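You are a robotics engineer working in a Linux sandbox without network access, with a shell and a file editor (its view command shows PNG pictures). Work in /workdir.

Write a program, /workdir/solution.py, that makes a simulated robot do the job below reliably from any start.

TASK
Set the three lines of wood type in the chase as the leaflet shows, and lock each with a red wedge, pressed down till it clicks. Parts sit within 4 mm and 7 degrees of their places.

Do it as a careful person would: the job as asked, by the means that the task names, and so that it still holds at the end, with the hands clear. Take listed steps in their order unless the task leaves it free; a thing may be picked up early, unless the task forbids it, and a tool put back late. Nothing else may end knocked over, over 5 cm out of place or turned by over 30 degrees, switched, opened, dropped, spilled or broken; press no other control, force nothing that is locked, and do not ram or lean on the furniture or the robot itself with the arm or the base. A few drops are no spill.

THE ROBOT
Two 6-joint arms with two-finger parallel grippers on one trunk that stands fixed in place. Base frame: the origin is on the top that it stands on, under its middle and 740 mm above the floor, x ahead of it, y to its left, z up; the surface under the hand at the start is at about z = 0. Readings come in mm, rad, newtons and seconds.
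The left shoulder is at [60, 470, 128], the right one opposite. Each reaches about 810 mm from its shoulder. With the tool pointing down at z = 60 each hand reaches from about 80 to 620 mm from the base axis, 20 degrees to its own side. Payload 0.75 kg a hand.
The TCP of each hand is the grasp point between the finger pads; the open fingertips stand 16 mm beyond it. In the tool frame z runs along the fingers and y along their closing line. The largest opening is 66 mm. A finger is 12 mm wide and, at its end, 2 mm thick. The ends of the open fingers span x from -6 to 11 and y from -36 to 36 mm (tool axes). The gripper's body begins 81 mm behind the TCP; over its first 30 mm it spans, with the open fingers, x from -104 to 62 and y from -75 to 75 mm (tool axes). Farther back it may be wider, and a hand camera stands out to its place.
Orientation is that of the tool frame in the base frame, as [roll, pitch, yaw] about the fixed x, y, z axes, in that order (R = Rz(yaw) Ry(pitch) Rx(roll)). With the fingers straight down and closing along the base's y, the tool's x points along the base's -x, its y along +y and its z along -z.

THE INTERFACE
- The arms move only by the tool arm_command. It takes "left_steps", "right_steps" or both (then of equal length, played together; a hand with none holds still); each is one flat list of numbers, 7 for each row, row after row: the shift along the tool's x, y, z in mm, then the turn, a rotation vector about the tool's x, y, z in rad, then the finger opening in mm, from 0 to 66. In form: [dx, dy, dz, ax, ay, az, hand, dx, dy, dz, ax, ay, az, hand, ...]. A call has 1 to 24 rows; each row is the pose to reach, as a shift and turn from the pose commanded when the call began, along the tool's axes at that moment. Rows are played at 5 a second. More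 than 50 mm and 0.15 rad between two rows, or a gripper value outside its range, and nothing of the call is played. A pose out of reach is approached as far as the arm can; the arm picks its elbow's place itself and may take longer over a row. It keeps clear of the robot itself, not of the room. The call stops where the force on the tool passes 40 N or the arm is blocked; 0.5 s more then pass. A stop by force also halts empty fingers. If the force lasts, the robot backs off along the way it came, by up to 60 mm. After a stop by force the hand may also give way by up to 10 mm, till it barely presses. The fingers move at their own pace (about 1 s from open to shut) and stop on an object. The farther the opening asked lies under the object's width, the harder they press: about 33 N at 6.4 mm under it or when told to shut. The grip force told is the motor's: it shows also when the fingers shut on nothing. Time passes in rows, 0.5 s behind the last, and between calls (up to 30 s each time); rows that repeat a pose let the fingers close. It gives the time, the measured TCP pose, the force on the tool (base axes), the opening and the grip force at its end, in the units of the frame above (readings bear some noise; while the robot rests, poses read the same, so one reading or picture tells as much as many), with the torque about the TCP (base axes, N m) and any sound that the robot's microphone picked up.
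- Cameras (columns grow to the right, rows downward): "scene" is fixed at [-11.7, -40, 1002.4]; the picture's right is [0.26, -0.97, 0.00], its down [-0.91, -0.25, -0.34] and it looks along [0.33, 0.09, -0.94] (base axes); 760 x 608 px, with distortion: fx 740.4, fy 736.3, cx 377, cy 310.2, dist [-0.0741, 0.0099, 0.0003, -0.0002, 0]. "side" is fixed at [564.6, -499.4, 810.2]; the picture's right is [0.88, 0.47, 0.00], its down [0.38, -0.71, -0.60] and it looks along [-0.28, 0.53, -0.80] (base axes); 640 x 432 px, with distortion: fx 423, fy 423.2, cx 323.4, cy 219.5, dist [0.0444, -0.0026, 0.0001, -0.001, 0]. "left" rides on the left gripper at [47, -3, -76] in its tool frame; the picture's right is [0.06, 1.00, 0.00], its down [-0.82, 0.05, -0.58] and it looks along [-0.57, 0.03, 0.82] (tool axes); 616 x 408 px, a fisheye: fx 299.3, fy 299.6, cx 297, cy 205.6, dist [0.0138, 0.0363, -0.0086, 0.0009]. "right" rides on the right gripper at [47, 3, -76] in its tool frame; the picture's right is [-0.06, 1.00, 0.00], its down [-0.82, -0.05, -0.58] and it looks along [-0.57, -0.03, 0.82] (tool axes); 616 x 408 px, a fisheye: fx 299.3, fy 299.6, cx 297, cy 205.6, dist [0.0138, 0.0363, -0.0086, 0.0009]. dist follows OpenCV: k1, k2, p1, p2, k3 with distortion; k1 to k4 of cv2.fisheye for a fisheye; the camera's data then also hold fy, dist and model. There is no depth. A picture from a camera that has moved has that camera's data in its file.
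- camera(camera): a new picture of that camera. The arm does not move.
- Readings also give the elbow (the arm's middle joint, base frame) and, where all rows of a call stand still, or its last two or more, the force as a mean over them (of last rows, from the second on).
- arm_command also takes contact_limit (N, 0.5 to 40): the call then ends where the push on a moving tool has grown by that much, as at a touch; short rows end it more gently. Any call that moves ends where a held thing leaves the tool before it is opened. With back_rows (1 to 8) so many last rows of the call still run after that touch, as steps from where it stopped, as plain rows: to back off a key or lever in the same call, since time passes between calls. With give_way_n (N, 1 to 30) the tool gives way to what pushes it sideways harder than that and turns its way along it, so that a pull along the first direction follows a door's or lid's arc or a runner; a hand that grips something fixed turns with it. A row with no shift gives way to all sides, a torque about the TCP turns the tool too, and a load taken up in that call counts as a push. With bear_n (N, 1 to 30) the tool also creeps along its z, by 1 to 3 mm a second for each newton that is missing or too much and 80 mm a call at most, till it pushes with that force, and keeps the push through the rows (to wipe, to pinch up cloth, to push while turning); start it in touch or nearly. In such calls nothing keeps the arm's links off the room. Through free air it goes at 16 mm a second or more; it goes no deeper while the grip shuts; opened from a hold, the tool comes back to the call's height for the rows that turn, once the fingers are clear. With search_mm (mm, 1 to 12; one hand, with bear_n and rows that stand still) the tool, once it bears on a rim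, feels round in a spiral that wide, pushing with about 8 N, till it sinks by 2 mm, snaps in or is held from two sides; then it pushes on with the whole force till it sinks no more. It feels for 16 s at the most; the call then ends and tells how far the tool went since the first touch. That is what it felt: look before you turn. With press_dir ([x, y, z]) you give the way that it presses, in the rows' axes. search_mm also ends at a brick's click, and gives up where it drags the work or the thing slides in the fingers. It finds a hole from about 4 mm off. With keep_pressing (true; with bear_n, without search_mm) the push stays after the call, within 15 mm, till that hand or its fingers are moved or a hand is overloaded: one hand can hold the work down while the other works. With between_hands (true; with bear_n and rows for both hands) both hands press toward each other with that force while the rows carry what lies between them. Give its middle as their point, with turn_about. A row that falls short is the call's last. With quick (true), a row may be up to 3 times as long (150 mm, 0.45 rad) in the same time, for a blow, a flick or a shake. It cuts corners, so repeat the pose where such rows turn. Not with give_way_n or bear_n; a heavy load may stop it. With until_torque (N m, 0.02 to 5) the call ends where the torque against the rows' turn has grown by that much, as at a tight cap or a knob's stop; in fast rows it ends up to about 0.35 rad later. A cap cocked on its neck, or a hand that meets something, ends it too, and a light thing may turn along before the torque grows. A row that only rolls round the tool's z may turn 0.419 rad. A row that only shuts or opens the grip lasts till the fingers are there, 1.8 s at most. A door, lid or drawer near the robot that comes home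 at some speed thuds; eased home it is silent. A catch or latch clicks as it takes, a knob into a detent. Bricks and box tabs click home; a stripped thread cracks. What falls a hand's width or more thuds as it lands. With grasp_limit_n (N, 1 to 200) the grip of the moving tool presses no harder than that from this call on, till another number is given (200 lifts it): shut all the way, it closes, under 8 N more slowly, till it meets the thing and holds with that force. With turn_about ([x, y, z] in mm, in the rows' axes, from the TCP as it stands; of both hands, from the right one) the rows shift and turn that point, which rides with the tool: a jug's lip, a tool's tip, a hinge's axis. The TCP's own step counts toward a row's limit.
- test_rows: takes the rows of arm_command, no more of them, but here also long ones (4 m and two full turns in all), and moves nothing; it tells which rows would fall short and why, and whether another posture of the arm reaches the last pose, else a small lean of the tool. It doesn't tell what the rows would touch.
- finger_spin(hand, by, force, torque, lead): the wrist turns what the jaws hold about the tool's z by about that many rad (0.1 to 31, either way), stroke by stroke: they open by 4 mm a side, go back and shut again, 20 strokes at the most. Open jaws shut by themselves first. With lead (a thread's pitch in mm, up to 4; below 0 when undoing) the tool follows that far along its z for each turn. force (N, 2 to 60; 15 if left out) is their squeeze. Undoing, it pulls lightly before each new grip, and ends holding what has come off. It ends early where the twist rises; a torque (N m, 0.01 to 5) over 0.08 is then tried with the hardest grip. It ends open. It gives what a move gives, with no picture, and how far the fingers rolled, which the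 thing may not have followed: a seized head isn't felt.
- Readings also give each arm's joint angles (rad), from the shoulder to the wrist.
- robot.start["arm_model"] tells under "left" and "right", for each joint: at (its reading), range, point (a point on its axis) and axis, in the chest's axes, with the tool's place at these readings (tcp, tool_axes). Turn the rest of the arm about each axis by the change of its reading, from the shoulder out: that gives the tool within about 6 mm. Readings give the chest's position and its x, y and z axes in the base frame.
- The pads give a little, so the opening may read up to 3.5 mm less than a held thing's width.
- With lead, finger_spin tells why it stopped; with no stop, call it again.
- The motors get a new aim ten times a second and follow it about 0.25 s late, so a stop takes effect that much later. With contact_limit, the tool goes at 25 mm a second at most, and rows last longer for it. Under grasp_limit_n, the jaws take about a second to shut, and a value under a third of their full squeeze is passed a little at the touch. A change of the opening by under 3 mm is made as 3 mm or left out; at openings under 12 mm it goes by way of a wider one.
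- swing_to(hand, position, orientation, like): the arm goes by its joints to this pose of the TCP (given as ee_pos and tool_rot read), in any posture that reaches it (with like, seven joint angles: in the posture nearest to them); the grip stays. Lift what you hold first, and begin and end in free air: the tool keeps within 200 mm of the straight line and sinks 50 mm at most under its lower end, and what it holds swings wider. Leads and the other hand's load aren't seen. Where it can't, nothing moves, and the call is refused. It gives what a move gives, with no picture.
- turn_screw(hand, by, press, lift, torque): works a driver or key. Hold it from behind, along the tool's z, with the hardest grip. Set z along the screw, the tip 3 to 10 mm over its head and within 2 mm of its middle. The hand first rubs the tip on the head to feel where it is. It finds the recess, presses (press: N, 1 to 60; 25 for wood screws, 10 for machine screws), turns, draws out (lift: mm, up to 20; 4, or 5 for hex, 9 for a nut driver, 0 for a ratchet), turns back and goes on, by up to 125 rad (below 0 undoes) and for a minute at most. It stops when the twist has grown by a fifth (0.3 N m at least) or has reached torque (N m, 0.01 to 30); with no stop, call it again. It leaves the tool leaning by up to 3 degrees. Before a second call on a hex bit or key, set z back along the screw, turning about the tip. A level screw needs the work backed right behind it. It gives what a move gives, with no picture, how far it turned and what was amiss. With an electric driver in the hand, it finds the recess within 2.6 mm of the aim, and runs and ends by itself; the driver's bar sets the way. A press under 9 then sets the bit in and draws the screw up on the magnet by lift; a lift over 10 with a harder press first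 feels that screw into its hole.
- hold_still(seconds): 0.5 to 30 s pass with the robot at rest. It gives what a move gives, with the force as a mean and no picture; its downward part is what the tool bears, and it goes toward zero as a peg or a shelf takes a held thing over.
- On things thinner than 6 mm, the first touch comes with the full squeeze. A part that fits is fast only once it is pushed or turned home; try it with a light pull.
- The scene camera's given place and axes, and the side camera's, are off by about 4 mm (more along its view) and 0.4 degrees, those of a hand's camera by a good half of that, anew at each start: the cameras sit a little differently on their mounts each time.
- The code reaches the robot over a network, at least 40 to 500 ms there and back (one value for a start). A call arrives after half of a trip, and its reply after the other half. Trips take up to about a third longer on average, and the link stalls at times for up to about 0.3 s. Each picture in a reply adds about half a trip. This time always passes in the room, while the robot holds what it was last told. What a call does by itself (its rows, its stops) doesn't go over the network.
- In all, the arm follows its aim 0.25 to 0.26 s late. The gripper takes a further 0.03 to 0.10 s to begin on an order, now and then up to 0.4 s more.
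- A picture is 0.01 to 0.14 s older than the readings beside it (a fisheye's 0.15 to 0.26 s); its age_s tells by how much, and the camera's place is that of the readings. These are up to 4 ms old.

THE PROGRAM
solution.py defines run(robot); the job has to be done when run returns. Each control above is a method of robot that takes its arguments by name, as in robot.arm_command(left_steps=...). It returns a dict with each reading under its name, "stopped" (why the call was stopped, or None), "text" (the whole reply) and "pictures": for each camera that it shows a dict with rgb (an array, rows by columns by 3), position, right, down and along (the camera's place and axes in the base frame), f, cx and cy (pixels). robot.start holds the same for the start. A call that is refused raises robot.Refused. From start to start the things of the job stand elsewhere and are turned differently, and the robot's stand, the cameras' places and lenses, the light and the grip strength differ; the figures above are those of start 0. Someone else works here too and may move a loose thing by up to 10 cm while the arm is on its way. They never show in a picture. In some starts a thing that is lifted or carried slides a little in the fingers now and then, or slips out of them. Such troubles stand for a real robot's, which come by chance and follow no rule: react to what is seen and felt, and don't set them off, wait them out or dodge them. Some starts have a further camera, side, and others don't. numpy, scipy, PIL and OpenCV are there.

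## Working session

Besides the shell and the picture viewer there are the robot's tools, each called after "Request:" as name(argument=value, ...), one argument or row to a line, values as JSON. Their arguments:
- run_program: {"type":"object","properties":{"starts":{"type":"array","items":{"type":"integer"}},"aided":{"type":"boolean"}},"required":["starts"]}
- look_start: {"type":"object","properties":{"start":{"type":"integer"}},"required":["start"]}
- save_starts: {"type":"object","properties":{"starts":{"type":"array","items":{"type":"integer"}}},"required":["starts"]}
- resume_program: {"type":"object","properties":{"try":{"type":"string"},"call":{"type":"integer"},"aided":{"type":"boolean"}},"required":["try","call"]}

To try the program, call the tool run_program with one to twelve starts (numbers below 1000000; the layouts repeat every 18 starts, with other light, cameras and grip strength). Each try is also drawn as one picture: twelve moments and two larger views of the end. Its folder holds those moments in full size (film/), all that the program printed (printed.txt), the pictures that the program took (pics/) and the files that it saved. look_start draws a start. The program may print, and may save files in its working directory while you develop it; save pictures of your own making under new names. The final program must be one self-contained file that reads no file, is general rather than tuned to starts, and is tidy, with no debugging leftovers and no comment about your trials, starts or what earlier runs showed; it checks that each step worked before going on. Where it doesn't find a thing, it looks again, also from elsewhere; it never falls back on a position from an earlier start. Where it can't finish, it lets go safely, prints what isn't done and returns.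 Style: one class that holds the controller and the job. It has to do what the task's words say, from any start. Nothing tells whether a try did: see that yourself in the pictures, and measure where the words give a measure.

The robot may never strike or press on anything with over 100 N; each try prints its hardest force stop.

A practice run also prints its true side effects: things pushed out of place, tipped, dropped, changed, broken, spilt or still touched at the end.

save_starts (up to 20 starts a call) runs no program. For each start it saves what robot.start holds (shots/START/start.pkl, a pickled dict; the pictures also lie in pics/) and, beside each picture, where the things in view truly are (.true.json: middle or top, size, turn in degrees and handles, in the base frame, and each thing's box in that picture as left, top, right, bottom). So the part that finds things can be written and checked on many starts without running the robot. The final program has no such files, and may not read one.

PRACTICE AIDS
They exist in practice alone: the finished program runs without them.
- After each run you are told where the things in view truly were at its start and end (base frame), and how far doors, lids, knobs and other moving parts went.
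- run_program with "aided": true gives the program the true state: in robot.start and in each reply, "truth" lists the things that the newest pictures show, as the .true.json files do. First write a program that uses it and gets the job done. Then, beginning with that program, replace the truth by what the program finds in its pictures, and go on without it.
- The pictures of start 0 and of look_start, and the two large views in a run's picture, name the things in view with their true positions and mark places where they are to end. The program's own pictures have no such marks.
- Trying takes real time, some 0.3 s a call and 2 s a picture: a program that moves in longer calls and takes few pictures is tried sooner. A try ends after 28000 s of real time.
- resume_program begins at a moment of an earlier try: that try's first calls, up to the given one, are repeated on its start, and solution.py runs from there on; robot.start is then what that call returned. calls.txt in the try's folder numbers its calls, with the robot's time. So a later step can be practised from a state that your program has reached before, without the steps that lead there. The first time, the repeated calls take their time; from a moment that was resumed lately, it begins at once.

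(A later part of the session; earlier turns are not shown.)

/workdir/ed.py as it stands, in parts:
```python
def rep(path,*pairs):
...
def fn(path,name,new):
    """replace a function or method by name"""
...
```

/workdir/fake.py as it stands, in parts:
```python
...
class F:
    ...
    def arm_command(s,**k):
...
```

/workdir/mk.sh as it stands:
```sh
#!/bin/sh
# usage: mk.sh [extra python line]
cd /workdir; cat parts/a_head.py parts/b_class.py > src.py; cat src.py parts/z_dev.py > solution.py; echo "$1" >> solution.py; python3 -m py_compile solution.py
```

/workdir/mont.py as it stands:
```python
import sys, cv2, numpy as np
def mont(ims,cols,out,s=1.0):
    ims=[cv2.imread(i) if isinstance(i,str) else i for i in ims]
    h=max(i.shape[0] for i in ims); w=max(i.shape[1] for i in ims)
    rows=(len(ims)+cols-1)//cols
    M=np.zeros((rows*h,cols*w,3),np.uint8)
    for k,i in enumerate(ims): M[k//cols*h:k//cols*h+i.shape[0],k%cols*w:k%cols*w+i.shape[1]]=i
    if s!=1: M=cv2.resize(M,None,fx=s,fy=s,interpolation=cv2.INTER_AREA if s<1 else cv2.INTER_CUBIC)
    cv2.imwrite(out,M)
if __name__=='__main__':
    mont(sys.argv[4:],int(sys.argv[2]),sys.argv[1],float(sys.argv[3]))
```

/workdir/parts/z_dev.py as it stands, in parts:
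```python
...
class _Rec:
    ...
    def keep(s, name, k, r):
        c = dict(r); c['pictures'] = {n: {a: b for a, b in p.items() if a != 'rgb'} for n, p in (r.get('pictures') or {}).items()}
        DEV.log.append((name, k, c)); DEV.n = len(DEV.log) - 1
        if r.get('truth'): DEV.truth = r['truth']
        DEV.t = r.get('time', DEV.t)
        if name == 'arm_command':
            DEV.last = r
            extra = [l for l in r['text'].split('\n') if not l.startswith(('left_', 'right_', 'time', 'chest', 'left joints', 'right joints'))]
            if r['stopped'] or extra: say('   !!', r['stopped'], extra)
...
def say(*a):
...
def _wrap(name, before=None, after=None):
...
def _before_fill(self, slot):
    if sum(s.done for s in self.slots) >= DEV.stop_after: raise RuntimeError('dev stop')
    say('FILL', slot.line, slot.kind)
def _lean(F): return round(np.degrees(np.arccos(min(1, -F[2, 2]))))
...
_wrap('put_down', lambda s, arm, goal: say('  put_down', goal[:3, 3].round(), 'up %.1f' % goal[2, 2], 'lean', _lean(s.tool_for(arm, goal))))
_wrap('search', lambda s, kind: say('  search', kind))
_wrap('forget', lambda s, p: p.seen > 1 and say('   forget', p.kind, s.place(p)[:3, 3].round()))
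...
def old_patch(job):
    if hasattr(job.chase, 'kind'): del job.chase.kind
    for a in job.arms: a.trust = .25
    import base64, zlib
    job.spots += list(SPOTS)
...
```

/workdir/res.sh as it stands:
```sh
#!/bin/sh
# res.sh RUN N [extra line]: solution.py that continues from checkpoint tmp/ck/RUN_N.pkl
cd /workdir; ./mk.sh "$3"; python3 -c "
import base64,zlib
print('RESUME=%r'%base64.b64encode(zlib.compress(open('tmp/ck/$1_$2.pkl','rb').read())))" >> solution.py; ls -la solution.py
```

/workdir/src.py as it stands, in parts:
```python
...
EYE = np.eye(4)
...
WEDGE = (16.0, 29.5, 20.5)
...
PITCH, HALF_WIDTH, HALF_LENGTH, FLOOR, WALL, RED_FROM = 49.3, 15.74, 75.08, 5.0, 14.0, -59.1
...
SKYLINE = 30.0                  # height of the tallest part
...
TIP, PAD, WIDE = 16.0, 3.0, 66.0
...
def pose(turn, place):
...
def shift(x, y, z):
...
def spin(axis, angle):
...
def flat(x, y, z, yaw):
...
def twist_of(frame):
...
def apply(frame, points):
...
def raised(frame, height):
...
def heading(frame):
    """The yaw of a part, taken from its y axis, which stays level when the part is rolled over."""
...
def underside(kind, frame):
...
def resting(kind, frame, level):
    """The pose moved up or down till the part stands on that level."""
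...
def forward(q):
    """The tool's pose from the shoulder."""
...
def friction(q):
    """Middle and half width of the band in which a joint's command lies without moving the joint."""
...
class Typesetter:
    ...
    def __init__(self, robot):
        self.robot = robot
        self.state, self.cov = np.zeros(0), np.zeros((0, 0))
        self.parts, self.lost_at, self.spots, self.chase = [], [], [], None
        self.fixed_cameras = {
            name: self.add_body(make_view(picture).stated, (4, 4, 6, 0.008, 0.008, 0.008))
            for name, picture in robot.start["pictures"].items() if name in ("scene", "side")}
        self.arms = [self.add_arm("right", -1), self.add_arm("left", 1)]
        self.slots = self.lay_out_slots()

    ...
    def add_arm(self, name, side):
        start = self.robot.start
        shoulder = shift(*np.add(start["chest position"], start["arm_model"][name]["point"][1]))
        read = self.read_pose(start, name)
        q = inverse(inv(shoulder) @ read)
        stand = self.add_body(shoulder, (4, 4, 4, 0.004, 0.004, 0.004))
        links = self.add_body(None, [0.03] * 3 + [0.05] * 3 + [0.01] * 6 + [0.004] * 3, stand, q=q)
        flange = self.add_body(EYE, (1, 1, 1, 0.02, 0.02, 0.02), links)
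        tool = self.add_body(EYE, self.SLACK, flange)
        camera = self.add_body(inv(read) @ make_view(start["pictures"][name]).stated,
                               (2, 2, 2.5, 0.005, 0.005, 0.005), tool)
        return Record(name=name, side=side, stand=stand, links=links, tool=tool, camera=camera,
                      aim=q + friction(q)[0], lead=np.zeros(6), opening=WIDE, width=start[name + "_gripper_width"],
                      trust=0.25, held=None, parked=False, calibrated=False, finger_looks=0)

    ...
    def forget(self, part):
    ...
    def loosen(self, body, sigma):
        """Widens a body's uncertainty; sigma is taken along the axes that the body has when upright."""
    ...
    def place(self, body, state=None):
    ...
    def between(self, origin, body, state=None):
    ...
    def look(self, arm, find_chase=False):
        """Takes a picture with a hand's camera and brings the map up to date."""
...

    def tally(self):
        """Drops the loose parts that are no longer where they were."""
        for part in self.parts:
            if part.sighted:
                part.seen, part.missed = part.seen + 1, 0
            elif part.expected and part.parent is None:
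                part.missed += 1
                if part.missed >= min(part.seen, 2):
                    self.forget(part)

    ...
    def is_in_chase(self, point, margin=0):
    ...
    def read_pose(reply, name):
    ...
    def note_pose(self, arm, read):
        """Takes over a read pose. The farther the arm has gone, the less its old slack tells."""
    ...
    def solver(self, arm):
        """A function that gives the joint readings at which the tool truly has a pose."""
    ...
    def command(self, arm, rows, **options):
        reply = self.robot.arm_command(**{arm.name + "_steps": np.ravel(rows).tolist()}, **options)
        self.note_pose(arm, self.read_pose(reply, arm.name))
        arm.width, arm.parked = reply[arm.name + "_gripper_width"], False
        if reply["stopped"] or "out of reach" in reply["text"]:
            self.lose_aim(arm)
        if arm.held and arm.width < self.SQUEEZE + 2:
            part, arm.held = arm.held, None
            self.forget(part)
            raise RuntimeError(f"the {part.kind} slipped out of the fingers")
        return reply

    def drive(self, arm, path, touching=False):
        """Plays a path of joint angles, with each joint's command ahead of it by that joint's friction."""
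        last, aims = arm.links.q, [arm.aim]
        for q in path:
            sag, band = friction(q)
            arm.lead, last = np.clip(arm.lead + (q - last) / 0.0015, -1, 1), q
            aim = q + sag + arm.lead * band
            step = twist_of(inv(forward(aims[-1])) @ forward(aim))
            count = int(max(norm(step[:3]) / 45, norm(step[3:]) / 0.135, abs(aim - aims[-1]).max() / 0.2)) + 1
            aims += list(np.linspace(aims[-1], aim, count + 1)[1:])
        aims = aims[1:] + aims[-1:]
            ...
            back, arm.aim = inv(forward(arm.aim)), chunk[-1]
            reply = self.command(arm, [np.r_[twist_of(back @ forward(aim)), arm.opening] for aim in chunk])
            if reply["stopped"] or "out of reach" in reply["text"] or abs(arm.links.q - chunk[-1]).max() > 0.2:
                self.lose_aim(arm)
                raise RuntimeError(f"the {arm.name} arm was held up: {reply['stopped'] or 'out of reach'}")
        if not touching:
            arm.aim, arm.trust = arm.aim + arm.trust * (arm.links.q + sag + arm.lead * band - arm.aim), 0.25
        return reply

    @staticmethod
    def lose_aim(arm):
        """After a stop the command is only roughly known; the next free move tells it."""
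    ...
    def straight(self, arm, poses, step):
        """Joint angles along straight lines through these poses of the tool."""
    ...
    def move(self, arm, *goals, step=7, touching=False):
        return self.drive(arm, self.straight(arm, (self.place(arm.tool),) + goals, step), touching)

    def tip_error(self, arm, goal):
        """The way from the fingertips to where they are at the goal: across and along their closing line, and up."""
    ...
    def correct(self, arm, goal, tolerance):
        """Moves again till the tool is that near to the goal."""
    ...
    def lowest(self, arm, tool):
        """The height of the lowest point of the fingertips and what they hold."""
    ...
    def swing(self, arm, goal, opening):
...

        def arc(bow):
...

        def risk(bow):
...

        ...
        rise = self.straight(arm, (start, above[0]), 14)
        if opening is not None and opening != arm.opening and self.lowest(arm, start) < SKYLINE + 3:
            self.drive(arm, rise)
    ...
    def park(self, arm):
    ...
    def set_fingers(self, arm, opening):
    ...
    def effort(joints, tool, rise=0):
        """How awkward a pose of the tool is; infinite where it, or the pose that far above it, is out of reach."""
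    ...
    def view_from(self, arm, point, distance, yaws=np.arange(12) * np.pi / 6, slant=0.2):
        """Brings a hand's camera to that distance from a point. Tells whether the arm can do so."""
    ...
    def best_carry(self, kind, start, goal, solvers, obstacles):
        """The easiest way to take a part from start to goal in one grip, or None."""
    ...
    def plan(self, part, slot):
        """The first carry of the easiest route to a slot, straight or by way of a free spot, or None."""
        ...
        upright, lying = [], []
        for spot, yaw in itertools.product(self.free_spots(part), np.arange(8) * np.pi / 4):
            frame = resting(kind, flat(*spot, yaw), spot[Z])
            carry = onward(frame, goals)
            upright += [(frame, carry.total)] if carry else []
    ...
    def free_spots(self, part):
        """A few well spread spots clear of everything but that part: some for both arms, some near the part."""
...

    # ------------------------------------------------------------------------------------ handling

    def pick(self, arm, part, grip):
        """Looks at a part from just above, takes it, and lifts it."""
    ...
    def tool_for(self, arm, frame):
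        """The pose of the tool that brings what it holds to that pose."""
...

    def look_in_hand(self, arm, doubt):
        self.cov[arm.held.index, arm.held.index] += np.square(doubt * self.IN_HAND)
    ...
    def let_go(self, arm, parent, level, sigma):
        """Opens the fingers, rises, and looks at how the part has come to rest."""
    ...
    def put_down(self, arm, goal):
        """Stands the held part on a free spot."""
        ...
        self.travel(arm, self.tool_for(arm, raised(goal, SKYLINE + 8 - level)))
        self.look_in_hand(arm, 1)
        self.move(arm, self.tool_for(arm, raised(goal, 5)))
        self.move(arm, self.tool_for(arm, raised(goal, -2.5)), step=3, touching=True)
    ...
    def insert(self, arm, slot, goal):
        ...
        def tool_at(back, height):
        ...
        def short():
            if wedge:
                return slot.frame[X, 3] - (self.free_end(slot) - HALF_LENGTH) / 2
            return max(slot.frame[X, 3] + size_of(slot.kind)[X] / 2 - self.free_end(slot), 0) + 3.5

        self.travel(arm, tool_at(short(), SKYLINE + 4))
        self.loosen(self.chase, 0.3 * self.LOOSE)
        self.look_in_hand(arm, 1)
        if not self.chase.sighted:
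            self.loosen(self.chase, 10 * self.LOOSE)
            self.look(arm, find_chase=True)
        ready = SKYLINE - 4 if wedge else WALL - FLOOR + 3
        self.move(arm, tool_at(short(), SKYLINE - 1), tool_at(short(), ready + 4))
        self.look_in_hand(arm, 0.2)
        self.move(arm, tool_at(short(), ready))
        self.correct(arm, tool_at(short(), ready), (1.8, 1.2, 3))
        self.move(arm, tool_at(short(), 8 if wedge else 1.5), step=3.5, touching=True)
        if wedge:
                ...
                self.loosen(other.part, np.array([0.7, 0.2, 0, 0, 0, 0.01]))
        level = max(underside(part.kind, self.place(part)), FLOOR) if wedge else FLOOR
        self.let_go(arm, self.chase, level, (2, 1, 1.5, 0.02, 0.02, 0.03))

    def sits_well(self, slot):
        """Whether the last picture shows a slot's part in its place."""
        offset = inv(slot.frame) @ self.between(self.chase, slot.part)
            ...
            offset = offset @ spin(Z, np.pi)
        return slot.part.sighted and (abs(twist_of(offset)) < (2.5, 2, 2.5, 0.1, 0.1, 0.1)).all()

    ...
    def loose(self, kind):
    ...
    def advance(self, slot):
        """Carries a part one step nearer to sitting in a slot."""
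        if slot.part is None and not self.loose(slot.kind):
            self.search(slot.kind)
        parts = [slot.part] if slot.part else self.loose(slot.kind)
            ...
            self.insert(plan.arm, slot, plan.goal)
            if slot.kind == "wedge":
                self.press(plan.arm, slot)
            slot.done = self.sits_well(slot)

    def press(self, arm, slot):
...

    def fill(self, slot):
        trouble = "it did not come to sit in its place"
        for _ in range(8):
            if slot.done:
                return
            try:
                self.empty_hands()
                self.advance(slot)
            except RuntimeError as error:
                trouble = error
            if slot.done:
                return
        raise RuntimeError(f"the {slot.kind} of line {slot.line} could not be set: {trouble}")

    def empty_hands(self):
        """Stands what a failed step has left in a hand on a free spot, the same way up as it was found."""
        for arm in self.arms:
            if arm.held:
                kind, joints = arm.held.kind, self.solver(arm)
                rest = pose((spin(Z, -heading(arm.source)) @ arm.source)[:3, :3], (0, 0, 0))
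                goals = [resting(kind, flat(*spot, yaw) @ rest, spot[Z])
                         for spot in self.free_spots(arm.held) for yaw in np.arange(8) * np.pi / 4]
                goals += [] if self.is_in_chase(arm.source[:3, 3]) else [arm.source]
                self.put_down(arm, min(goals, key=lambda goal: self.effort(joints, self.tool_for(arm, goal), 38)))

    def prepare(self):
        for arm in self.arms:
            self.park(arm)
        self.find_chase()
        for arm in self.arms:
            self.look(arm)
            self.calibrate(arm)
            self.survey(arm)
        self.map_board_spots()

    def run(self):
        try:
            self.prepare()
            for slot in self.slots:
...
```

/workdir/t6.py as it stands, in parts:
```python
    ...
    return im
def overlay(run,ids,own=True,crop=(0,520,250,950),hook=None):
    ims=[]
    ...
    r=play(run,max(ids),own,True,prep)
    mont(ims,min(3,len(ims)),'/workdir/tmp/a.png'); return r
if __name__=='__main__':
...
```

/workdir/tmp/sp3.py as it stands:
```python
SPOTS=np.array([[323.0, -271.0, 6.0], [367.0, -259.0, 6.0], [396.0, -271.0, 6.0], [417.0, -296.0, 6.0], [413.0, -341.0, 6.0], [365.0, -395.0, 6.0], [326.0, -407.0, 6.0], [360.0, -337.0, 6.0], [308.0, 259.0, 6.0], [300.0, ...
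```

```bash
cd /workdir
python3 - <<'EOF'
from ed import *
fn(B,'lose_aim','')
fn(B,'command','''
    def command(self, arm, rows):
        """Plays rows. Where they end early, the command is only roughly known till the next free move."""
        reply = self.robot.arm_command(**{arm.name + "_steps": np.ravel(rows).tolist()})
        self.note_pose(arm, self.read_pose(reply, arm.name))
        arm.width, arm.force, arm.parked = reply[arm.name + "_gripper_width"], reply[arm.name + "_ft_force"], False
        self.clicked |= any(sound in str(reply.get("heard")) for sound in ("snap", "click"))
        trouble = reply["stopped"] or ("out of reach" in reply["text"] and "a pose was out of reach")
        if trouble:
            arm.aim, arm.trust = arm.links.q + (0 if reply["stopped"] else friction(arm.links.q)[0]), 1.0
        if arm.held and arm.width < self.SQUEEZE + 2:
            part, arm.held = arm.held, None
            self.forget(part)
            raise RuntimeError(f"the {part.kind} slipped out of the fingers")
        if trouble:
            raise RuntimeError(f"the {arm.name} arm was held up: {trouble}")
''')
rep(B,'''            reply = self.command(arm, [np.r_[twist_of(back @ forward(aim)), arm.opening] for aim in chunk])
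            if reply["stopped"] or "out of reach" in reply["text"] or abs(arm.links.q - chunk[-1]).max() > 0.2:
                self.lose_aim(arm)
                raise RuntimeError(f"the {arm.name} arm was held up: {reply['stopped'] or 'out of reach'}")
''','''            self.command(arm, [np.r_[twist_of(back @ forward(aim)), arm.opening] for aim in chunk])
            if abs(arm.links.q - chunk[-1]).max() > 0.2:
                arm.aim, arm.trust = arm.links.q + friction(arm.links.q)[0], 1.0
                raise RuntimeError(f"the {arm.name} arm did not follow its path")
''','''arm.aim), 0.25
        return reply
''','''arm.aim), 0.25
''','        return self.drive(arm, self.straight(','        self.drive(arm, self.straight(',
'''        if opening is not None and opening != arm.opening and self.lowest(arm, start) < SKYLINE + 3:''',
'''        if arm.trust == 1 or opening not in (None, arm.opening) and self.lowest(arm, start) < SKYLINE + 3:''',
'''        self.parts, self.lost_at, self.spots, self.chase = [], [], [], None
''','''        self.parts, self.lost_at, self.spots, self.chase, self.clicked = [], [], [], None, False
''',
'''        if wedge:
            for height in (6, 4, 2, 0, -2, -4, -6):
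                if "click" in self.move(arm, tool_at(short(), height), step=2, touching=True)["text"]:
                    break
        if not wedge:
            self.move(arm, tool_at(-2, 0.5), step=2, touching=True)
''','''        if wedge:
            self.push_home(arm, tool_at(short(), 0))
        else:
            self.move(arm, tool_at(-2, 0.5), step=2, touching=True)
''',
'''        self.move(arm, tool_at(short(), 8 if wedge else 1.5), step=3.5, touching=True)''',
'''        self.clicked = False
        self.move(arm, tool_at(short(), 3 if wedge else 1.5), step=3.5, touching=True)''',
'''        level = max(underside(part.kind, self.place(part)), FLOOR) if wedge else FLOOR
        self.let_go(arm, self.chase, level, (2, 1, 1.5, 0.02, 0.02, 0.03))
''','''        level = max(underside(part.kind, self.place(part)), FLOOR) if wedge and not self.clicked else FLOOR
        self.let_go(arm, self.chase, level, (2, 1, 1.5, 0.02, 0.02, 0.03))

    def push_home(self, arm, tool):
        """Pushes down from a pose, ever harder, till a wedge clicks."""
        joints = self.solver(arm)
        for depth in range(0, 22, 2):
            if self.clicked or arm.force[Z] > 32:
                return
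            self.drive(arm, [joints(raised(tool, -depth))], touching=True)
''',
'''            if slot.kind == "wedge":
                self.press(plan.arm, slot)
            slot.done = self.sits_well(slot)
''','''            if slot.kind == "wedge" and part.sighted and not self.clicked:
                self.press(plan.arm, part)
            slot.done = self.sits_well(slot) and (slot.kind != "wedge" or self.clicked)
''',
'''        return slot.part.sighted and (abs(twist_of(offset)) < (2.5, 2, 2.5, 0.1, 0.1, 0.1)).all()''',
'''        if slot.kind == "wedge":
            return not slot.part.sighted or (abs(twist_of(offset)) < (4, 4, 4, 0.2, 0.2, 0.2)).all()
        return slot.part.sighted and (abs(twist_of(offset)) < (2.5, 2, 2.5, 0.1, 0.1, 0.1)).all()''',
'''        """Whether the last picture shows a slot's part in its place."""''',
'''        """Whether the last picture shows a block in its place, or at least no wedge out of its place."""''',
'''        if slot.part is None and not self.loose(slot.kind):
''','''        for other in reversed(self.slots):
            if other.part and other.line == slot.line and other.frame[X, 3] < slot.frame[X, 3]:
                return self.take_out(other)
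        if slot.part is None and not self.loose(slot.kind):
''')
fn(B,'press','''
    def take_out(self, slot):
        """Stands a slot's part aside, to make room in its line."""
        part, solvers, obstacles = slot.part, [self.solver(arm) for arm in self.arms], self.obstacles(slot.part)
        carries = [self.best_carry(part.kind, self.place(part), goal, solvers, obstacles)
                   for goal in self.stands(part, EYE)]
        carry = min(filter(None, carries), key=lambda carry: carry.cost, default=None)
        if carry is None:
            raise RuntimeError(f"there is no room to stand the {part.kind} aside")
        self.pick(carry.arm, part, carry.grip)
        slot.part, slot.done = None, False
        self.put_down(carry.arm, carry.goal)

    def press(self, arm, wedge):
        """Presses a wedge down with the fingertips."""
        top = flat(*apply(self.place(wedge), (0, 0, WEDGE[Z] / 2)), heading(self.place(self.chase)))
        joints = self.solver(arm)
        goal = min((top @ spin(Y, lean) @ spin(Z, flip) @ spin(Y, np.pi) @ shift(-PAD, 0, -TIP)
                    for lean in (0, -0.15, 0.15, -0.3, 0.3, -0.5, 0.5) for flip in (0, np.pi)),
                   key=lambda tool: self.effort(joints, tool, 15) + abs(joints(tool) - arm.links.q).max())
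        self.set_fingers(arm, 14)
        self.move(arm, raised(goal, 5))
        self.correct(arm, raised(goal, 4), (1.5, 2, 2.5))
        self.push_home(arm, goal)
        self.move(arm, raised(goal, 15))
        self.set_fingers(arm, 42)
        self.loosen(wedge, (1, 0.3, 4, 0.02, 0.05, 0.02))
        self.look(arm)
''')
fn(B,'fill','''
    def fill(self, slot):
        """Works on a slot till its part sits in it."""
        trouble = "it did not come to sit in its place"
        for _ in range(14):
            if not slot.done:
                try:
                    self.empty_hands()
                    self.advance(slot)
                except RuntimeError as error:
                    trouble = error
        if not slot.done:
            raise RuntimeError(f"the {slot.kind} of line {slot.line} could not be set: {trouble}")

    def audit(self, slots):
        """Looks over the chase. A slot whose part is not seen in its place counts as open again."""
        unseen = slots
        for slot in slots:
            self.loosen(slot.part, self.LOOSE)
        for turn in (0, 1, 0.5, 1.5, 0.25, 1.25):
            if unseen:
                point = np.mean([self.place(slot.part)[:3, 3] for slot in unseen], axis=0)
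                yaws = heading(self.place(self.chase)) + np.pi * (turn + 0.5) + np.array([0, -0.4, 0.4])
                if any(self.view_from(arm, point, 185, yaws, 0.45) and self.look_at_chase(arm)
                       for arm in sorted(self.arms, key=lambda arm: arm.parked)):
                    unseen = [slot for slot in unseen if not self.sits_well(slot)]
        for slot in unseen:
            slot.done = False

    def complete(self, slots):
        for _ in range(3):
            for slot in slots:
                self.fill(slot)
            self.audit(slots)
            if all(slot.done for slot in slots):
                return
        raise RuntimeError("the parts do not stay in their places")
''')
fn(B,'empty_hands','''
    def empty_hands(self):
        """Stands what a failed step has left in a hand on a free spot, the same way up as it was found."""
        for arm in self.arms:
            if arm.held:
                joints, goals = self.solver(arm), self.stands(arm.held, arm.source)
                goals += [] if self.is_in_chase(arm.source[:3, 3]) and goals else [arm.source]
                self.put_down(arm, min(goals, key=lambda goal: self.effort(joints, self.tool_for(arm, goal), 38)))
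''')
fn(B,'run','''
    def withdraw(self):
        """Puts down what the hands still hold and takes them away from the work."""
        for step in [self.empty_hands] * 2 + [lambda arm=arm: arm.parked or self.park(arm) for arm in self.arms] * 2:
            try:
                step()
            except (RuntimeError, self.robot.Refused) as error:
                print("While withdrawing:", error)

    def run(self):
        try:
            self.prepare()
            self.complete([slot for slot in self.slots if slot.kind != "wedge"])
            self.complete(self.slots)
        except (RuntimeError, self.robot.Refused) as error:
            print("Stopped:", error)
        self.withdraw()
        for slot in self.slots:
            if not slot.done:
                print(f"Not done: the {slot.kind} of line {slot.line}.")
''')
rep(B,'''        for spot, yaw in itertools.product(self.free_spots(part), np.arange(8) * np.pi / 4):
            frame = resting(kind, flat(*spot, yaw), spot[Z])
''','''        for frame in self.stands(part, EYE):
''',
'''    # ------------------------------------------------------------------------------------ handling
''','''    def stands(self, part, like):
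        """Poses of a part on the free spots, the same way up as in that pose."""
        rest = pose((spin(Z, -heading(like)) @ like)[:3, :3], (0, 0, 0))
        return [resting(part.kind, flat(*spot, yaw) @ rest, spot[Z])
                for spot in self.free_spots(part) for yaw in np.arange(8) * np.pi / 4]

    # ------------------------------------------------------------------------------------ handling
''',
'''        self.loosen(self.chase, 0.3 * self.LOOSE)
        self.look_in_hand(arm, 1)
        if not self.chase.sighted:
            self.loosen(self.chase, 10 * self.LOOSE)
            self.look(arm, find_chase=True)
''','''        self.doubt_grip(arm, 1)
        if not self.look_at_chase(arm):
            raise RuntimeError("the chase is not where it was")
''',
'''        self.look_in_hand(arm, 0.2)
''','''        self.doubt_grip(arm, 0.2)
        self.look(arm)
''',
'''        self.look_in_hand(arm, 1)
        self.move(arm, self.tool_for(arm, raised(goal, 5)))''','''        self.doubt_grip(arm, 1)
        self.look(arm)
        self.move(arm, self.tool_for(arm, raised(goal, 5)))''',
'''    def tally(self):''','''    def look_at_chase(self, arm):
        """Tells whether the chase is seen, where it was or near by."""
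        self.loosen(self.chase, 0.3 * self.LOOSE)
        self.look(arm)
        if not self.chase.sighted:
            self.loosen(self.chase, 10 * self.LOOSE)
            self.look(arm, find_chase=True)
        return self.chase.sighted

    def tally(self):''',
'trust=0.25, held=None,','trust=0.25, force=np.zeros(3), held=None,')
fn(B,'look_in_hand','''
    def doubt_grip(self, arm, doubt):
        self.loosen(arm.held, doubt * self.IN_HAND)
''')
rep(D,"if not l.startswith(('left_', 'right_', 'time', 'chest', 'left joints', 'right joints'))]","if not l.startswith(('left_', 'right_', 'time', 'chest', 'left joints', 'right joints', 'stops so far', 'stopped in'))]",
"    for a in job.arms: a.trust = .25\n","    for a in job.arms: a.trust = .25; a.force = np.zeros(3)\n    job.clicked = False\n",
"    say('FILL', slot.line, slot.kind)","    if not slot.done: say('FILL', slot.line, slot.kind)",
"_wrap('search',","_wrap('audit', lambda s, slots: say('AUDIT'), lambda s, r, slots: say('audited', [x.kind for x in slots if not x.done], ' '.join('%s%s' % (x.kind, s.between(s.chase, x.part)[:3, 3] - x.frame[:3, 3]) for x in slots if x.part)))\n_wrap('push_home', after=lambda s, r, arm, tool: say('  pushed', s.clicked, 'F', arm.force, 'err', -s.tip_error(arm, tool)))\n_wrap('search',")
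EOF
grep -n "chase" runs/008_start[23]/dev.txt | grep -c look; grep "look" runs/008_start[23]/dev.txt | grep hand | grep -vc chase; ./res.sh 008_start3 366 "patch=old_patch; $(cat tmp/sp3.py)"
```

```text
121
9
-rw-r--r-- 1 agent agent 568903 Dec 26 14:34 solution.py
```

Request:
resume_program(
  try="008_start3",
  call=366,
  aided=true,
)

```text
start 3: the program ran to its end; ended at 1258 s after 186 calls; force stops 0; side effects: none; picture: runs/012_start3/film.png
truly, at the start (base frame, mm): type chase middle [393.0, -68.0, 7.0], turned -86.0 degrees; letter t block middle [434.0, -298.0, 18.0], turned -97.0 degrees; letter e block middle [437.0, 279.0, 18.0], turned -90.0 degrees; letter a block middle [410.0, -252.0, 18.0], turned 8.0 degrees; letter r block middle [392.0, 275.0, 18.0], turned 137.0 degrees; leaf ornament middle [288.0, 279.0, 18.0], turned -5.0 degrees; flower ornament middle [289.0, -269.0, 18.0], turned -56.0 degrees; letter g block middle [461.0, 229.0, 18.0], turned 132.0 degrees; letter l block middle [301.0, 229.0, 18.0], turned -119.0 degrees; letter u block middle [307.0, -424.0, 18.0], turned 30.0 degrees; letter e block middle [404.0, -462.0, 12.0], turned 92.0 degrees; letter c block middle [347.0, -354.0, 18.0], turned -83.0 degrees; letter r block middle [425.0, -354.0, 18.0], turned 178.0 degrees; letter e block middle [337.0, 100.0, 18.0], turned -153.0 degrees; letter a block middle [283.0, 172.0, 18.0], turned -82.0 degrees; letter t block middle [455.0, 182.0, 18.0], turned 99.0 degrees
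truly, at the end (base frame, mm): type chase middle [393.0, -69.0, 7.0], turned -86.0 degrees; letter t block middle [446.0, -129.0, 17.0], turned -86.0 degrees; letter e block middle [341.0, -26.0, 17.0], turned -86.0 degrees; letter a block middle [444.0, -85.0, 17.0], turned -86.0 degrees; letter r block middle [346.0, -114.0, 17.0], turned -86.0 degrees; leaf ornament middle [440.0, -30.0, 17.0], turned -86.0 degrees; flower ornament middle [397.0, -122.0, 17.0], turned 94.0 degrees; letter g block middle [394.0, -89.0, 17.0], turned -86.0 degrees; letter l block middle [393.0, -67.0, 17.0], turned -86.0 degrees; letter u block middle [391.0, -45.0, 17.0], turned -86.0 degrees; letter e block middle [390.0, -23.0, 17.0], turned -86.0 degrees; letter c block middle [348.0, -136.0, 17.0], turned -86.0 degrees; letter r block middle [442.0, -63.0, 17.0], turned -86.0 degrees; letter e block middle [345.0, -92.0, 17.0], turned -86.0 degrees; letter a block middle [344.0, -70.0, 17.0], turned -86.0 degrees; letter t block middle [342.0, -48.0, 17.0], turned -86.0 degrees
[186 1258s] END done 19 cpu 61 troubles 1
```

```bash
cd /workdir && cut -c1-190 runs/012_start3/dev.txt | grep -v " move  " | head -150
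```

```text
[0 806s] AUDIT
[1 810s]     travel l [342. -56.  96.] err [-0.5 -0.2  0.6]
[2 810s]     look l chase TREUAELEGTA miss: dtool [ 0.9 -0.7 -0.8 -0.1 -0.2 -0. ] 
[4 820s]     travel l [200. 430. 250.] err [ 0.9  1.3 -1.2]
[6 828s]     travel r [419. -90. 107.] err [-0.2 -0.1 -0.3]
[7 828s]     look r chase fPTREUlAERLEGTA miss: dtool [ 0.1  0.1 -0.1  0.1  0.1 -0.2] 
[8 835s]     travel r [ 389. -104.  108.] err [-0.4 -0.5  0.1]
[9 835s]     look r chase fTEEUCAERLEGTA miss: dtool [-0.3  0.2  0.1  0.2  0.  -0. ] 
[9 835s] audited [] T[ 0.  -0.8 -0.4] E[-0.  -0.9 -0.1] A[-0.   0.1 -0.1] R[-0.  -0.1 -0.3] leaf[ 0.2 -0.1 -0.3] flower[-0.  -0.6 -0.5] G[ 0.1 -0.6 -0.3] L[-0.1  0.2 -0.1] U[-0.2 -0.6 -0.2] 
[9 835s] FILL 1 wedge
[11 844s]     travel r [ 200. -430.  250.] err [-1.1 -0.5 -0.1]
[12 848s]     travel l [275. 145.  76.] err [-0.1 -0.4  0.2]
[13 848s]     look l  wEF miss: dtool [ 1.5  0.5 -0.3  0.3  0.2 -0.2] 
[14 854s]     travel l [324. 133.  79.] err [ 0.2 -0.3 -0.5]
[15 854s]     look l  wl miss: dtool [ 1.  -2.2 -0.6 -0.3  0.1 -0. ] 
[18 868s]     travel l [289.  93.  87.] err [ 0.8  1.3 -1.1]
[19 868s]     look l  wF miss: dtool [-0.   0.3 -0.1 -0.1 -0.  -0. ] 
[20 873s]     travel l [256.  95.  79.] err [ 0.3 -0.8 -1.5]
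[21 873s]     look l  wEFTw miss: dtool [ 0.9  1.5 -0.8  0.1  0.1  0.2] 
[23 881s]     travel l [300. 152.  79.] err [ 0.4 -0.9 -0.6]
[24 881s]     look l  wEw miss: dtool [ 0.6  0.8  0.2 -0.1 -0.1 -0.1] 
[26 890s]     travel l [263.  86.  79.] err [ 0.  -0.5 -0.7]
[27 890s]     look l chase EwEFw miss: dtool [ 0.7  1.6 -1.2  0.3  0.3  0.2] 
[27 890s]    forget wedge [290. 114.  14.]
[27 890s]    XX inspect a wedge could not be made out
[28 895s]     travel l [347. 177.  77.] err [ 0.9 -1.2  0.1]
[29 895s]     look l  w miss: dtool [-0.1  1.3 -0.1  0.1  0.  -0. ] 
[30 906s]     travel l [367. 139.  79.] err [-1.2 -1.1 -0.2]
[31 906s]     look l  Fww miss: dtool [ 0.1 -0.   0.1 -0.   0.   0. ] 
[31 906s]   inspected [382.5 174.5  14. ] z [0.1 1.  0. ] 2
[31 906s]   pick left wedge [383. 175.  14.] up 0.0 lean 40
[32 914s]     travel l [384. 187.  56.] err [-0.1  1.2  0.7]
[33 914s]     look l  ww miss: dtool [ 0.3 -0.1 -0.6  0.1 -0.3  0. ] 
[35 919s]   held w 29.0 [ 0.4 -0.   0.4  0.   0.5  0. ]
[35 919s]   put_down [438. 212.  16.] up 1.0 lean 49
[37 926s]     travel l [430. 212.  60.] err [ 0.2  0.3 -1.1]
[38 926s]     look l  w miss: dtool [-0.  0. -0.  0.  0.  0.] ('hand', array([ -9.2,  -1.6,   2.7,  -7.4,  15.1, -25.3]))
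[40 933s]     move T err [ 3.3 -2.2 11.5] F [-2.6  8.5 16.6] w 29.0
[44 937s]     look l  w miss: dtool [ 0.4 -0.2 -0.3  0.1  0.   0.1] 
[44 937s]   pick left wedge [451. 218.  18.] up 1.0 lean 10
[47 949s]     travel l [449. 217.  59.] err [-0.1  0.1 -0.1]
[48 949s]     look l  ww miss: dtool [-0.4 -0.  -0.1 -0.1  0.   0. ] 
[50 954s]   held w 29.0 [ 0.1  0.   1.2  0.  -0.1 -0. ]
[52 961s]     travel l [441.  -1.  67.] err [ 0.3 -0.3 -2.8]
[53 961s]     look l chase TREEAww miss: dtool [-0.6 -0.2 -0.8 -0.4 -0.2  0.2] ('hand', array([ 0. ,  0. ,  0. , -0.1,  4.6, -0.1]))
[55 963s]     look l chase TREEAww miss: dtool [-0.3 -0.3 -0.7 -0.3  0.1 -0.1] ('hand', array([ 0. , -0. ,  0. , -0.2,  0.2,  0.2]))
[57 968s]     move T err [-1.3  0.6 -0.9] F [ 4.2 -4.7 12.2] w 29.0
[62 974s]    !! None ['heard: snap']
[62 974s]   pushed True F [1.6, 0.9, 19.3] err [-1.8  0.3  1.1]
[66 978s]     look l chase TRElAww miss: dtool [ 0.2 -0.1 -0.7 -0.2  0.  -0.1] 
[66 978s]   placed wedge [-3.3 -0.2  2.4  0.3  0.6  0. ] True chase [396.1 -68.1] -86.0
[66 978s] FILL 2 wedge
[67 984s]     travel l [287. 155.  75.] err [-0.6  0.2 -0. ]
[68 984s]     look l  Ew miss: dtool [ 0.9  0.7  0.1  0.1 -0.1 -0.1] 
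[69 988s]     travel l [324. 135.  79.] err [-0.2  0.7  2.6]
[70 988s]     look l  Rlww miss: dtool [ 0.8 -0.4 -0.6  0.   0.   0.1] 
[70 988s]   inspected [289.6 114.8  14. ] z [-0.9 -0.3  0. ] 2
[70 988s]   pick left wedge [290. 115.  14.] up 0.0 lean 0
[72 1000s]     travel l [292. 115.  58.] err [ 0.2 -0.6  0.7]
[73 1000s]     look l  Ew miss: dtool [ 0.5  0.2  0.1  0.3 -0.1  0.1] 
[75 1005s]   held w 29.0 [-0.1 -0.  -0.5  0.   0.1 -0. ]
[75 1005s]   put_down [308. 259.  14.] up 0.0 lean 0
[77 1012s]     travel l [308. 257.  58.] err [ 0.2 -0.5  0.6]
[78 1012s]     look l  w miss: dtool [-0. -0.  0. -0.  0. -0.] ('hand', array([ 0.6, -0. ,  0.1, -0.2, -1.7, -0. ]))
[80 1016s]     move T err [1.1 1.3 4.5] F [-1.  -0.6 17.5] w 29.0
[84 1021s]     look l  w miss: dtool [-0.  -0.   1.6 -0.1 -0.1 -0. ] 
[84 1021s]   pick left wedge [310. 258.  14.] up 0.0 lean 40
[86 1033s]     travel l [310. 270.  56.] err [0.2 0.5 1.8]
[87 1033s]     look l  Fw miss: dtool [-1.4 -0.5 -1.6  0.  -0.6  0.1] 
[89 1038s]   held w 29.0 [ 0.4  0.   0.4 -0.   0.5 -0. ]
[89 1038s]   put_down [258.   2.  10.] up 1.0 lean 49
[92 1051s]     travel l [264.   8.  60.] err [-0.9  0.1 -3. ]
[93 1051s]     look l  Ew miss: dtool [-0.2  2.8  0.9 -0.  -0.1  0.4] ('hand', array([ 0.4, -0. , -1.1, -0.1, -9.4,  0. ]))
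[95 1055s]     move T err [-0.1  0.6  2.5] F [1.5 0.4 6.3] w 29.0
[99 1060s]     look l  ETw miss: dtool [-0.1  1.2  0.9  0.1 -0.   0.2] 
[99 1060s]   pick right wedge [260.   2.  10.] up 1.0 lean 0
[101 1069s]     travel l [200. 430. 250.] err [ 0.8 -1.5  0.4]
[103 1075s]     travel r [263.   5.  58.] err [-0.  -0.9 -1.9]
[104 1075s]     look r  AERw miss: dtool [ 0.2 -0.6  0.5 -0.1 -0.   0.3] 
[106 1080s]   held w 29.0 [-0.6 -0.   1.8  0.  -0.1 -0. ]
[108 1089s]     travel r [391.  -7.  65.] err [ 0.1  0.4 -1.5]
[109 1089s]     look r chase fULGww miss:w dtool [-0.4  0.4 -0.2  0.1  0.  -0.2] ('hand', array([-0.3, -0.1, -0.5,  0.1,  2.6, -0.1]))
[111 1091s]     look r chase fULGwww miss: dtool [-0.  -0.  -0.   0.1  0.1 -0.1] ('hand', array([ 0.1, -0. ,  0.1, -0. , -0.2,  0. ]))
[115 1098s]     move T err [-0.6 -0.9  2.4] F [-0.4 -0.5  3.7] w 29.0
[121 1105s]    !! None ['heard: snap']
[121 1105s]   pushed True F [0.7, 3.1, 19.1] err [-1.7  0.1  0.8]
[125 1109s]     look r chase fEUCLGwww miss: dtool [-0.1  0.3  0.2  0.1  0.1 -0. ] 
[125 1109s]   placed wedge [-2.3  0.2  1.9  0.8  0.5 -0.3] True chase [394.8 -67.7] -86.0
[125 1109s] FILL 3 wedge
[127 1119s]     travel r [ 461. -268.   75.] err [-0.3  0.5 -0.6]
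[128 1119s]     look r  fTEw miss:A dtool [-2.   0.9  0.   0.1  0.1 -0. ] 
[129 1124s]     travel r [ 425. -242.   79.] err [-1.5 -0.1 -1.7]
[130 1124s]     look r  CAERw miss: dtool [ 0.8 -3.5 -1.1 -0.2  0.3  0. ] 
[130 1124s]   inspected [ 456.3 -222.4   14. ] z [1.  0.2 0. ] 2
[130 1124s]   pick right wedge [ 456. -222.   14.] up 0.0 lean 10
[131 1131s]     travel r [ 458. -222.   59.] err [0.2 1.6 0.4]
[132 1131s]     look r  fTREAw miss: dtool [ 0.   0.8  0.2 -0.2 -0.  -0.1] 
[134 1136s]   held w 29.0 [ 0.1 -0.  -0.9 -0.  -0.1  0. ]
[134 1136s]   put_down [ 417. -296.   14.] up 0.0 lean 10
[136 1142s]     travel r [ 417. -294.   59.] err [-0.   0.  -0.5]
[137 1142s]     look r  w miss: dtool [-0. -0.  0. -0. -0. -0.] ('hand', array([ 2.2,  0.1,  1.3, -0.1, -1.9,  0.3]))
[139 1146s]     move T err [0.3 0.6 1.1] F [-0.7 -0.8  5.6] w 29.0
[143 1150s]     look r  w miss: dtool [-0.1  0.   0.5  0.  -0.  -0. ] 
[143 1150s]   pick right wedge [ 416. -296.   14.] up 0.0 lean 50
[145 1163s]     travel r [ 416. -286.   58.] err [-1.1 -0.9 -0.5]
[146 1163s]     look r  w miss: dtool [-0.1  0.2  0.  -0.  -0.1  0. ] 
[148 1168s]   held w 29.0 [ 0.8 -0.   0.7  0.  -0.  -0. ]
[148 1168s]   put_down [ 417. -296.   16.] up 1.0 lean 40
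[150 1175s]     travel r [ 417. -306.   58.] err [ 0.3 -0.6  0.4]
[151 1175s]     look r  Pw miss: dtool [ 0.9  0.7 -0.2 -0.1  0.3  0.2] ('hand', array([-0. ,  0.1,  0.2, -0.1, -0.2, -0.1]))
[153 1179s]     move T err [-1.7  0.4  3.1] F [ 0.7 -2.1  9.4] w 29.0
[157 1184s]     look r  Pw miss: dtool [ 0.2 -0.1  0.2  0.1 -0.1  0.1] 
[157 1184s]   pick right wedge [ 417. -293.   16.] up 1.0 lean 0
[159 1195s]     travel r [ 417. -292.   58.] err [ 0.7 -0.3  1.2]
[160 1195s]     look r  Tw miss: dtool [-1.3  0.3  0.2 -0.1 -0.2 -0.1] 
[162 1199s]   held w 29.0 [-0.1 -0.  -0.4 -0.   0.1  0. ]
[164 1209s]     travel r [341.  -7.  67.] err [ 0.5  0.4 -5.3]
[165 1209s]     look r chase CAERTwww miss: dtool [ 0.3  0.3 -0.7  0.1  0.3  0.2] ('hand', array([-0.7,  0. ,  0.6,  0.2,  1.8, -0.3]))
[167 1211s]     look r chase CAERTwww miss: dtool [ 0.   0.2 -0.2  0.1  0.1  0.1] ('hand', array([ 0.1, -0. , -0.1, -0.3, -1.8, -0.1]))
[169 1216s]     move T err [-1.1 -0.6 -0.4] F [1.6 4.7 4.4] w 29.0
[173 1220s]    !! None ['heard: snap']
[173 1220s]   pushed True F [-1.8, -0.6, 11.6] err [-1.8 -0.   1.8]
[177 1224s]     look r chase CAERETwww miss: dtool [ 0.3  0.1 -0.3  0.   0.   0. ] 
[177 1224s]   placed wedge [-2.7 -0.3  2.4 -0.   0.2  0.7] True chase [395.  -67.9] -85.8
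[177 1224s] AUDIT
[178 1229s]     travel r [360. -57. 107.] err [ 0.1 -0.  -1.1]
[179 1229s]     look r chase TREUAELEGTAww miss: dtool [-0.2  0.1  0.5  0.1 -0.1  0. ] 
[181 1242s]     travel r [418. -92. 107.] err [-0.1 -0.  -0.6]
[182 1242s]     look r chase fPTREUlAERLEGTA miss: dtool [-0.3  0.6  0.2  0.   0.2 -0.2] 
[183 1249s]     travel r [ 388. -106.  107.] err [-0.4 -0.1 -1.1]
[184 1249s]     look r chase fTEEUCAERLEGTA miss: dtool [-0.8  0.5  0.2  0.1 -0.   0.1] 
[184 1249s] audited [] T[-0.3 -0.4 -0.3] E[-0.3 -0.5 -0.3] A[-0.3  0.3 -0.3] R[-0.3  0.3 -0.4] leaf[ 0.4 -0.1 -0.4] flower[-0.2 -0.3 -0.6] G[-0.3 -0.3 -0.6] L[-0.3  0.4 -0.5] U[-0.4 -0.4 -0.
[186 1258s]     travel r [ 200. -430.  250.] err [-0.2 -1.7  0. ]
[186 1258s] map flower[-0.6  0.3 -1.1  0.2]21 P@[ 361. -241.   17.]15L T[ 0.2 -0.2 -0.8  0.2]31 E[ 0.1  0.3 -0.7 -0.1]17 R[ 0.4 -0.3 -0.9  0.5]37 E@[ 445. -107.   16.]32 U[-0.1  0.2 -1.   0.
[186 1258s] END done 19 cpu 61
```

View /workdir/runs/012_start3/film.png

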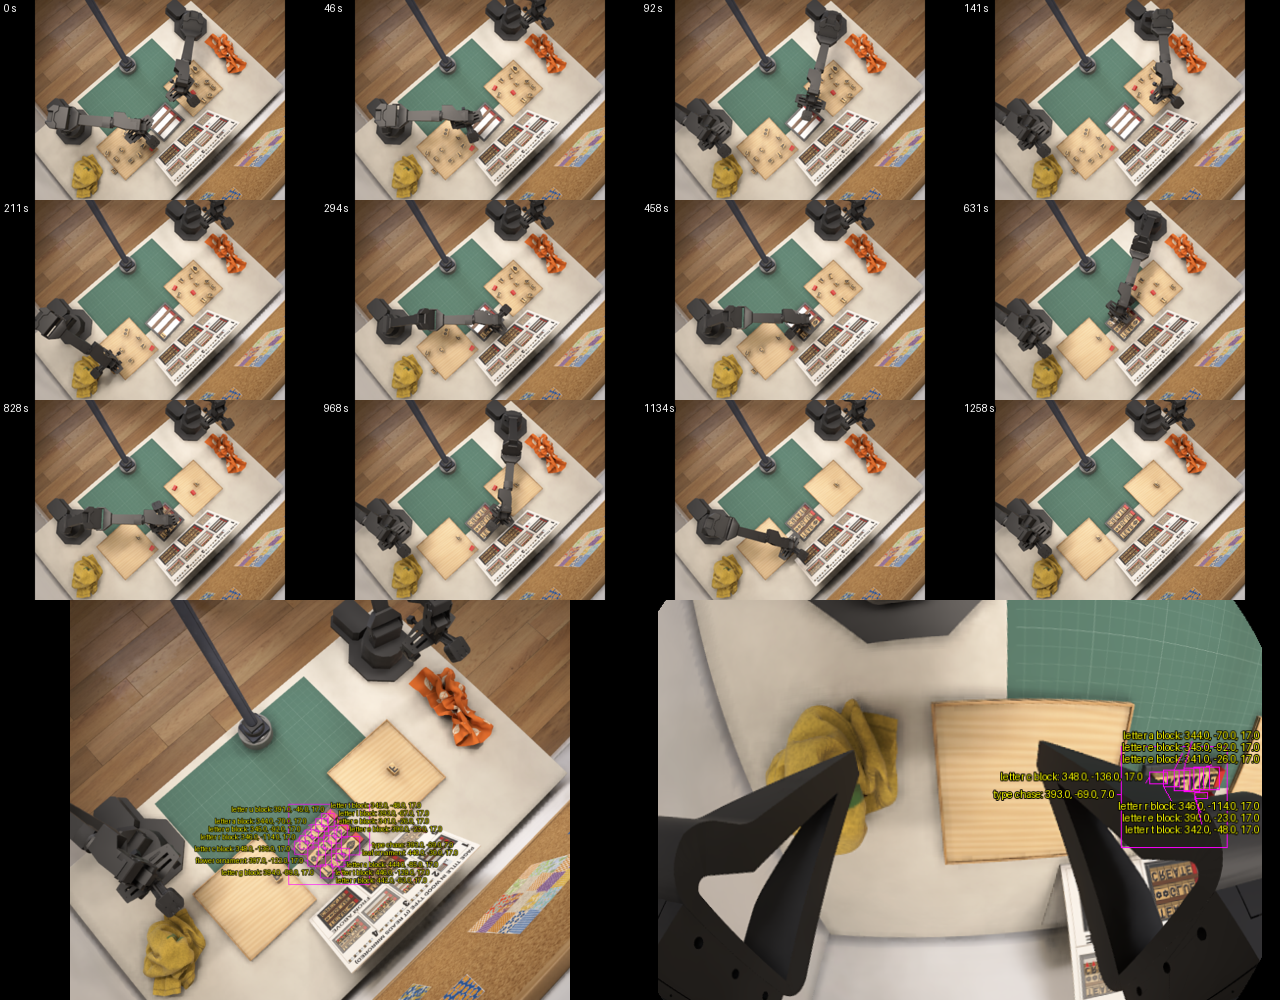

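```bash
cd /workdir && sed -i "s/def overlay(run,ids,own=True,crop=(0,520,250,950),hook=None):/def overlay(run,ids,own=True,crop=(0,520,250,950),hook=None,cols=3):/; s/mont(ims,min(3,len(ims)),'\/workdir\/tmp\/a.png'); return r/mont(ims,min(cols,len(ims)),'\/workdir\/tmp\/a.png'); return r/" t6.py && time python3 ck.py 012_start3 | tail -1 && python3 ov.py 012_start3 c 13 15 19 21 24 27 33 38 44 53 66 93
```

```text
[9 835s] END done 16 cpu 12 troubles 0
real	0m7.390s
user	0m12.901s
sys	0m0.130s
[ WARN:0@0.008] global loadsave.cpp:275 findDecoder imread_('tmp/ov/012_start3_13.jpg'): can't open/read file: check file path/integrity
Traceback (most recent call last):
  File "/workdir/ov.py", line 9, in <module>
    im=cv2.imread(f'tmp/ov/{run}_{i}.jpg'); im=im[80:500,350:850].copy() if crop else cv2.resize(im[:640],None,fx=.7,fy=.7,interpolation=cv2.INTER_AREA); cv2.putText(im,str(i),(5,20),0,.7,(0,255,255),2); ims.append(im)
                                               ~~^^^^^^^^^^^^^^^^
TypeError: 'NoneType' object is not subscriptable
```

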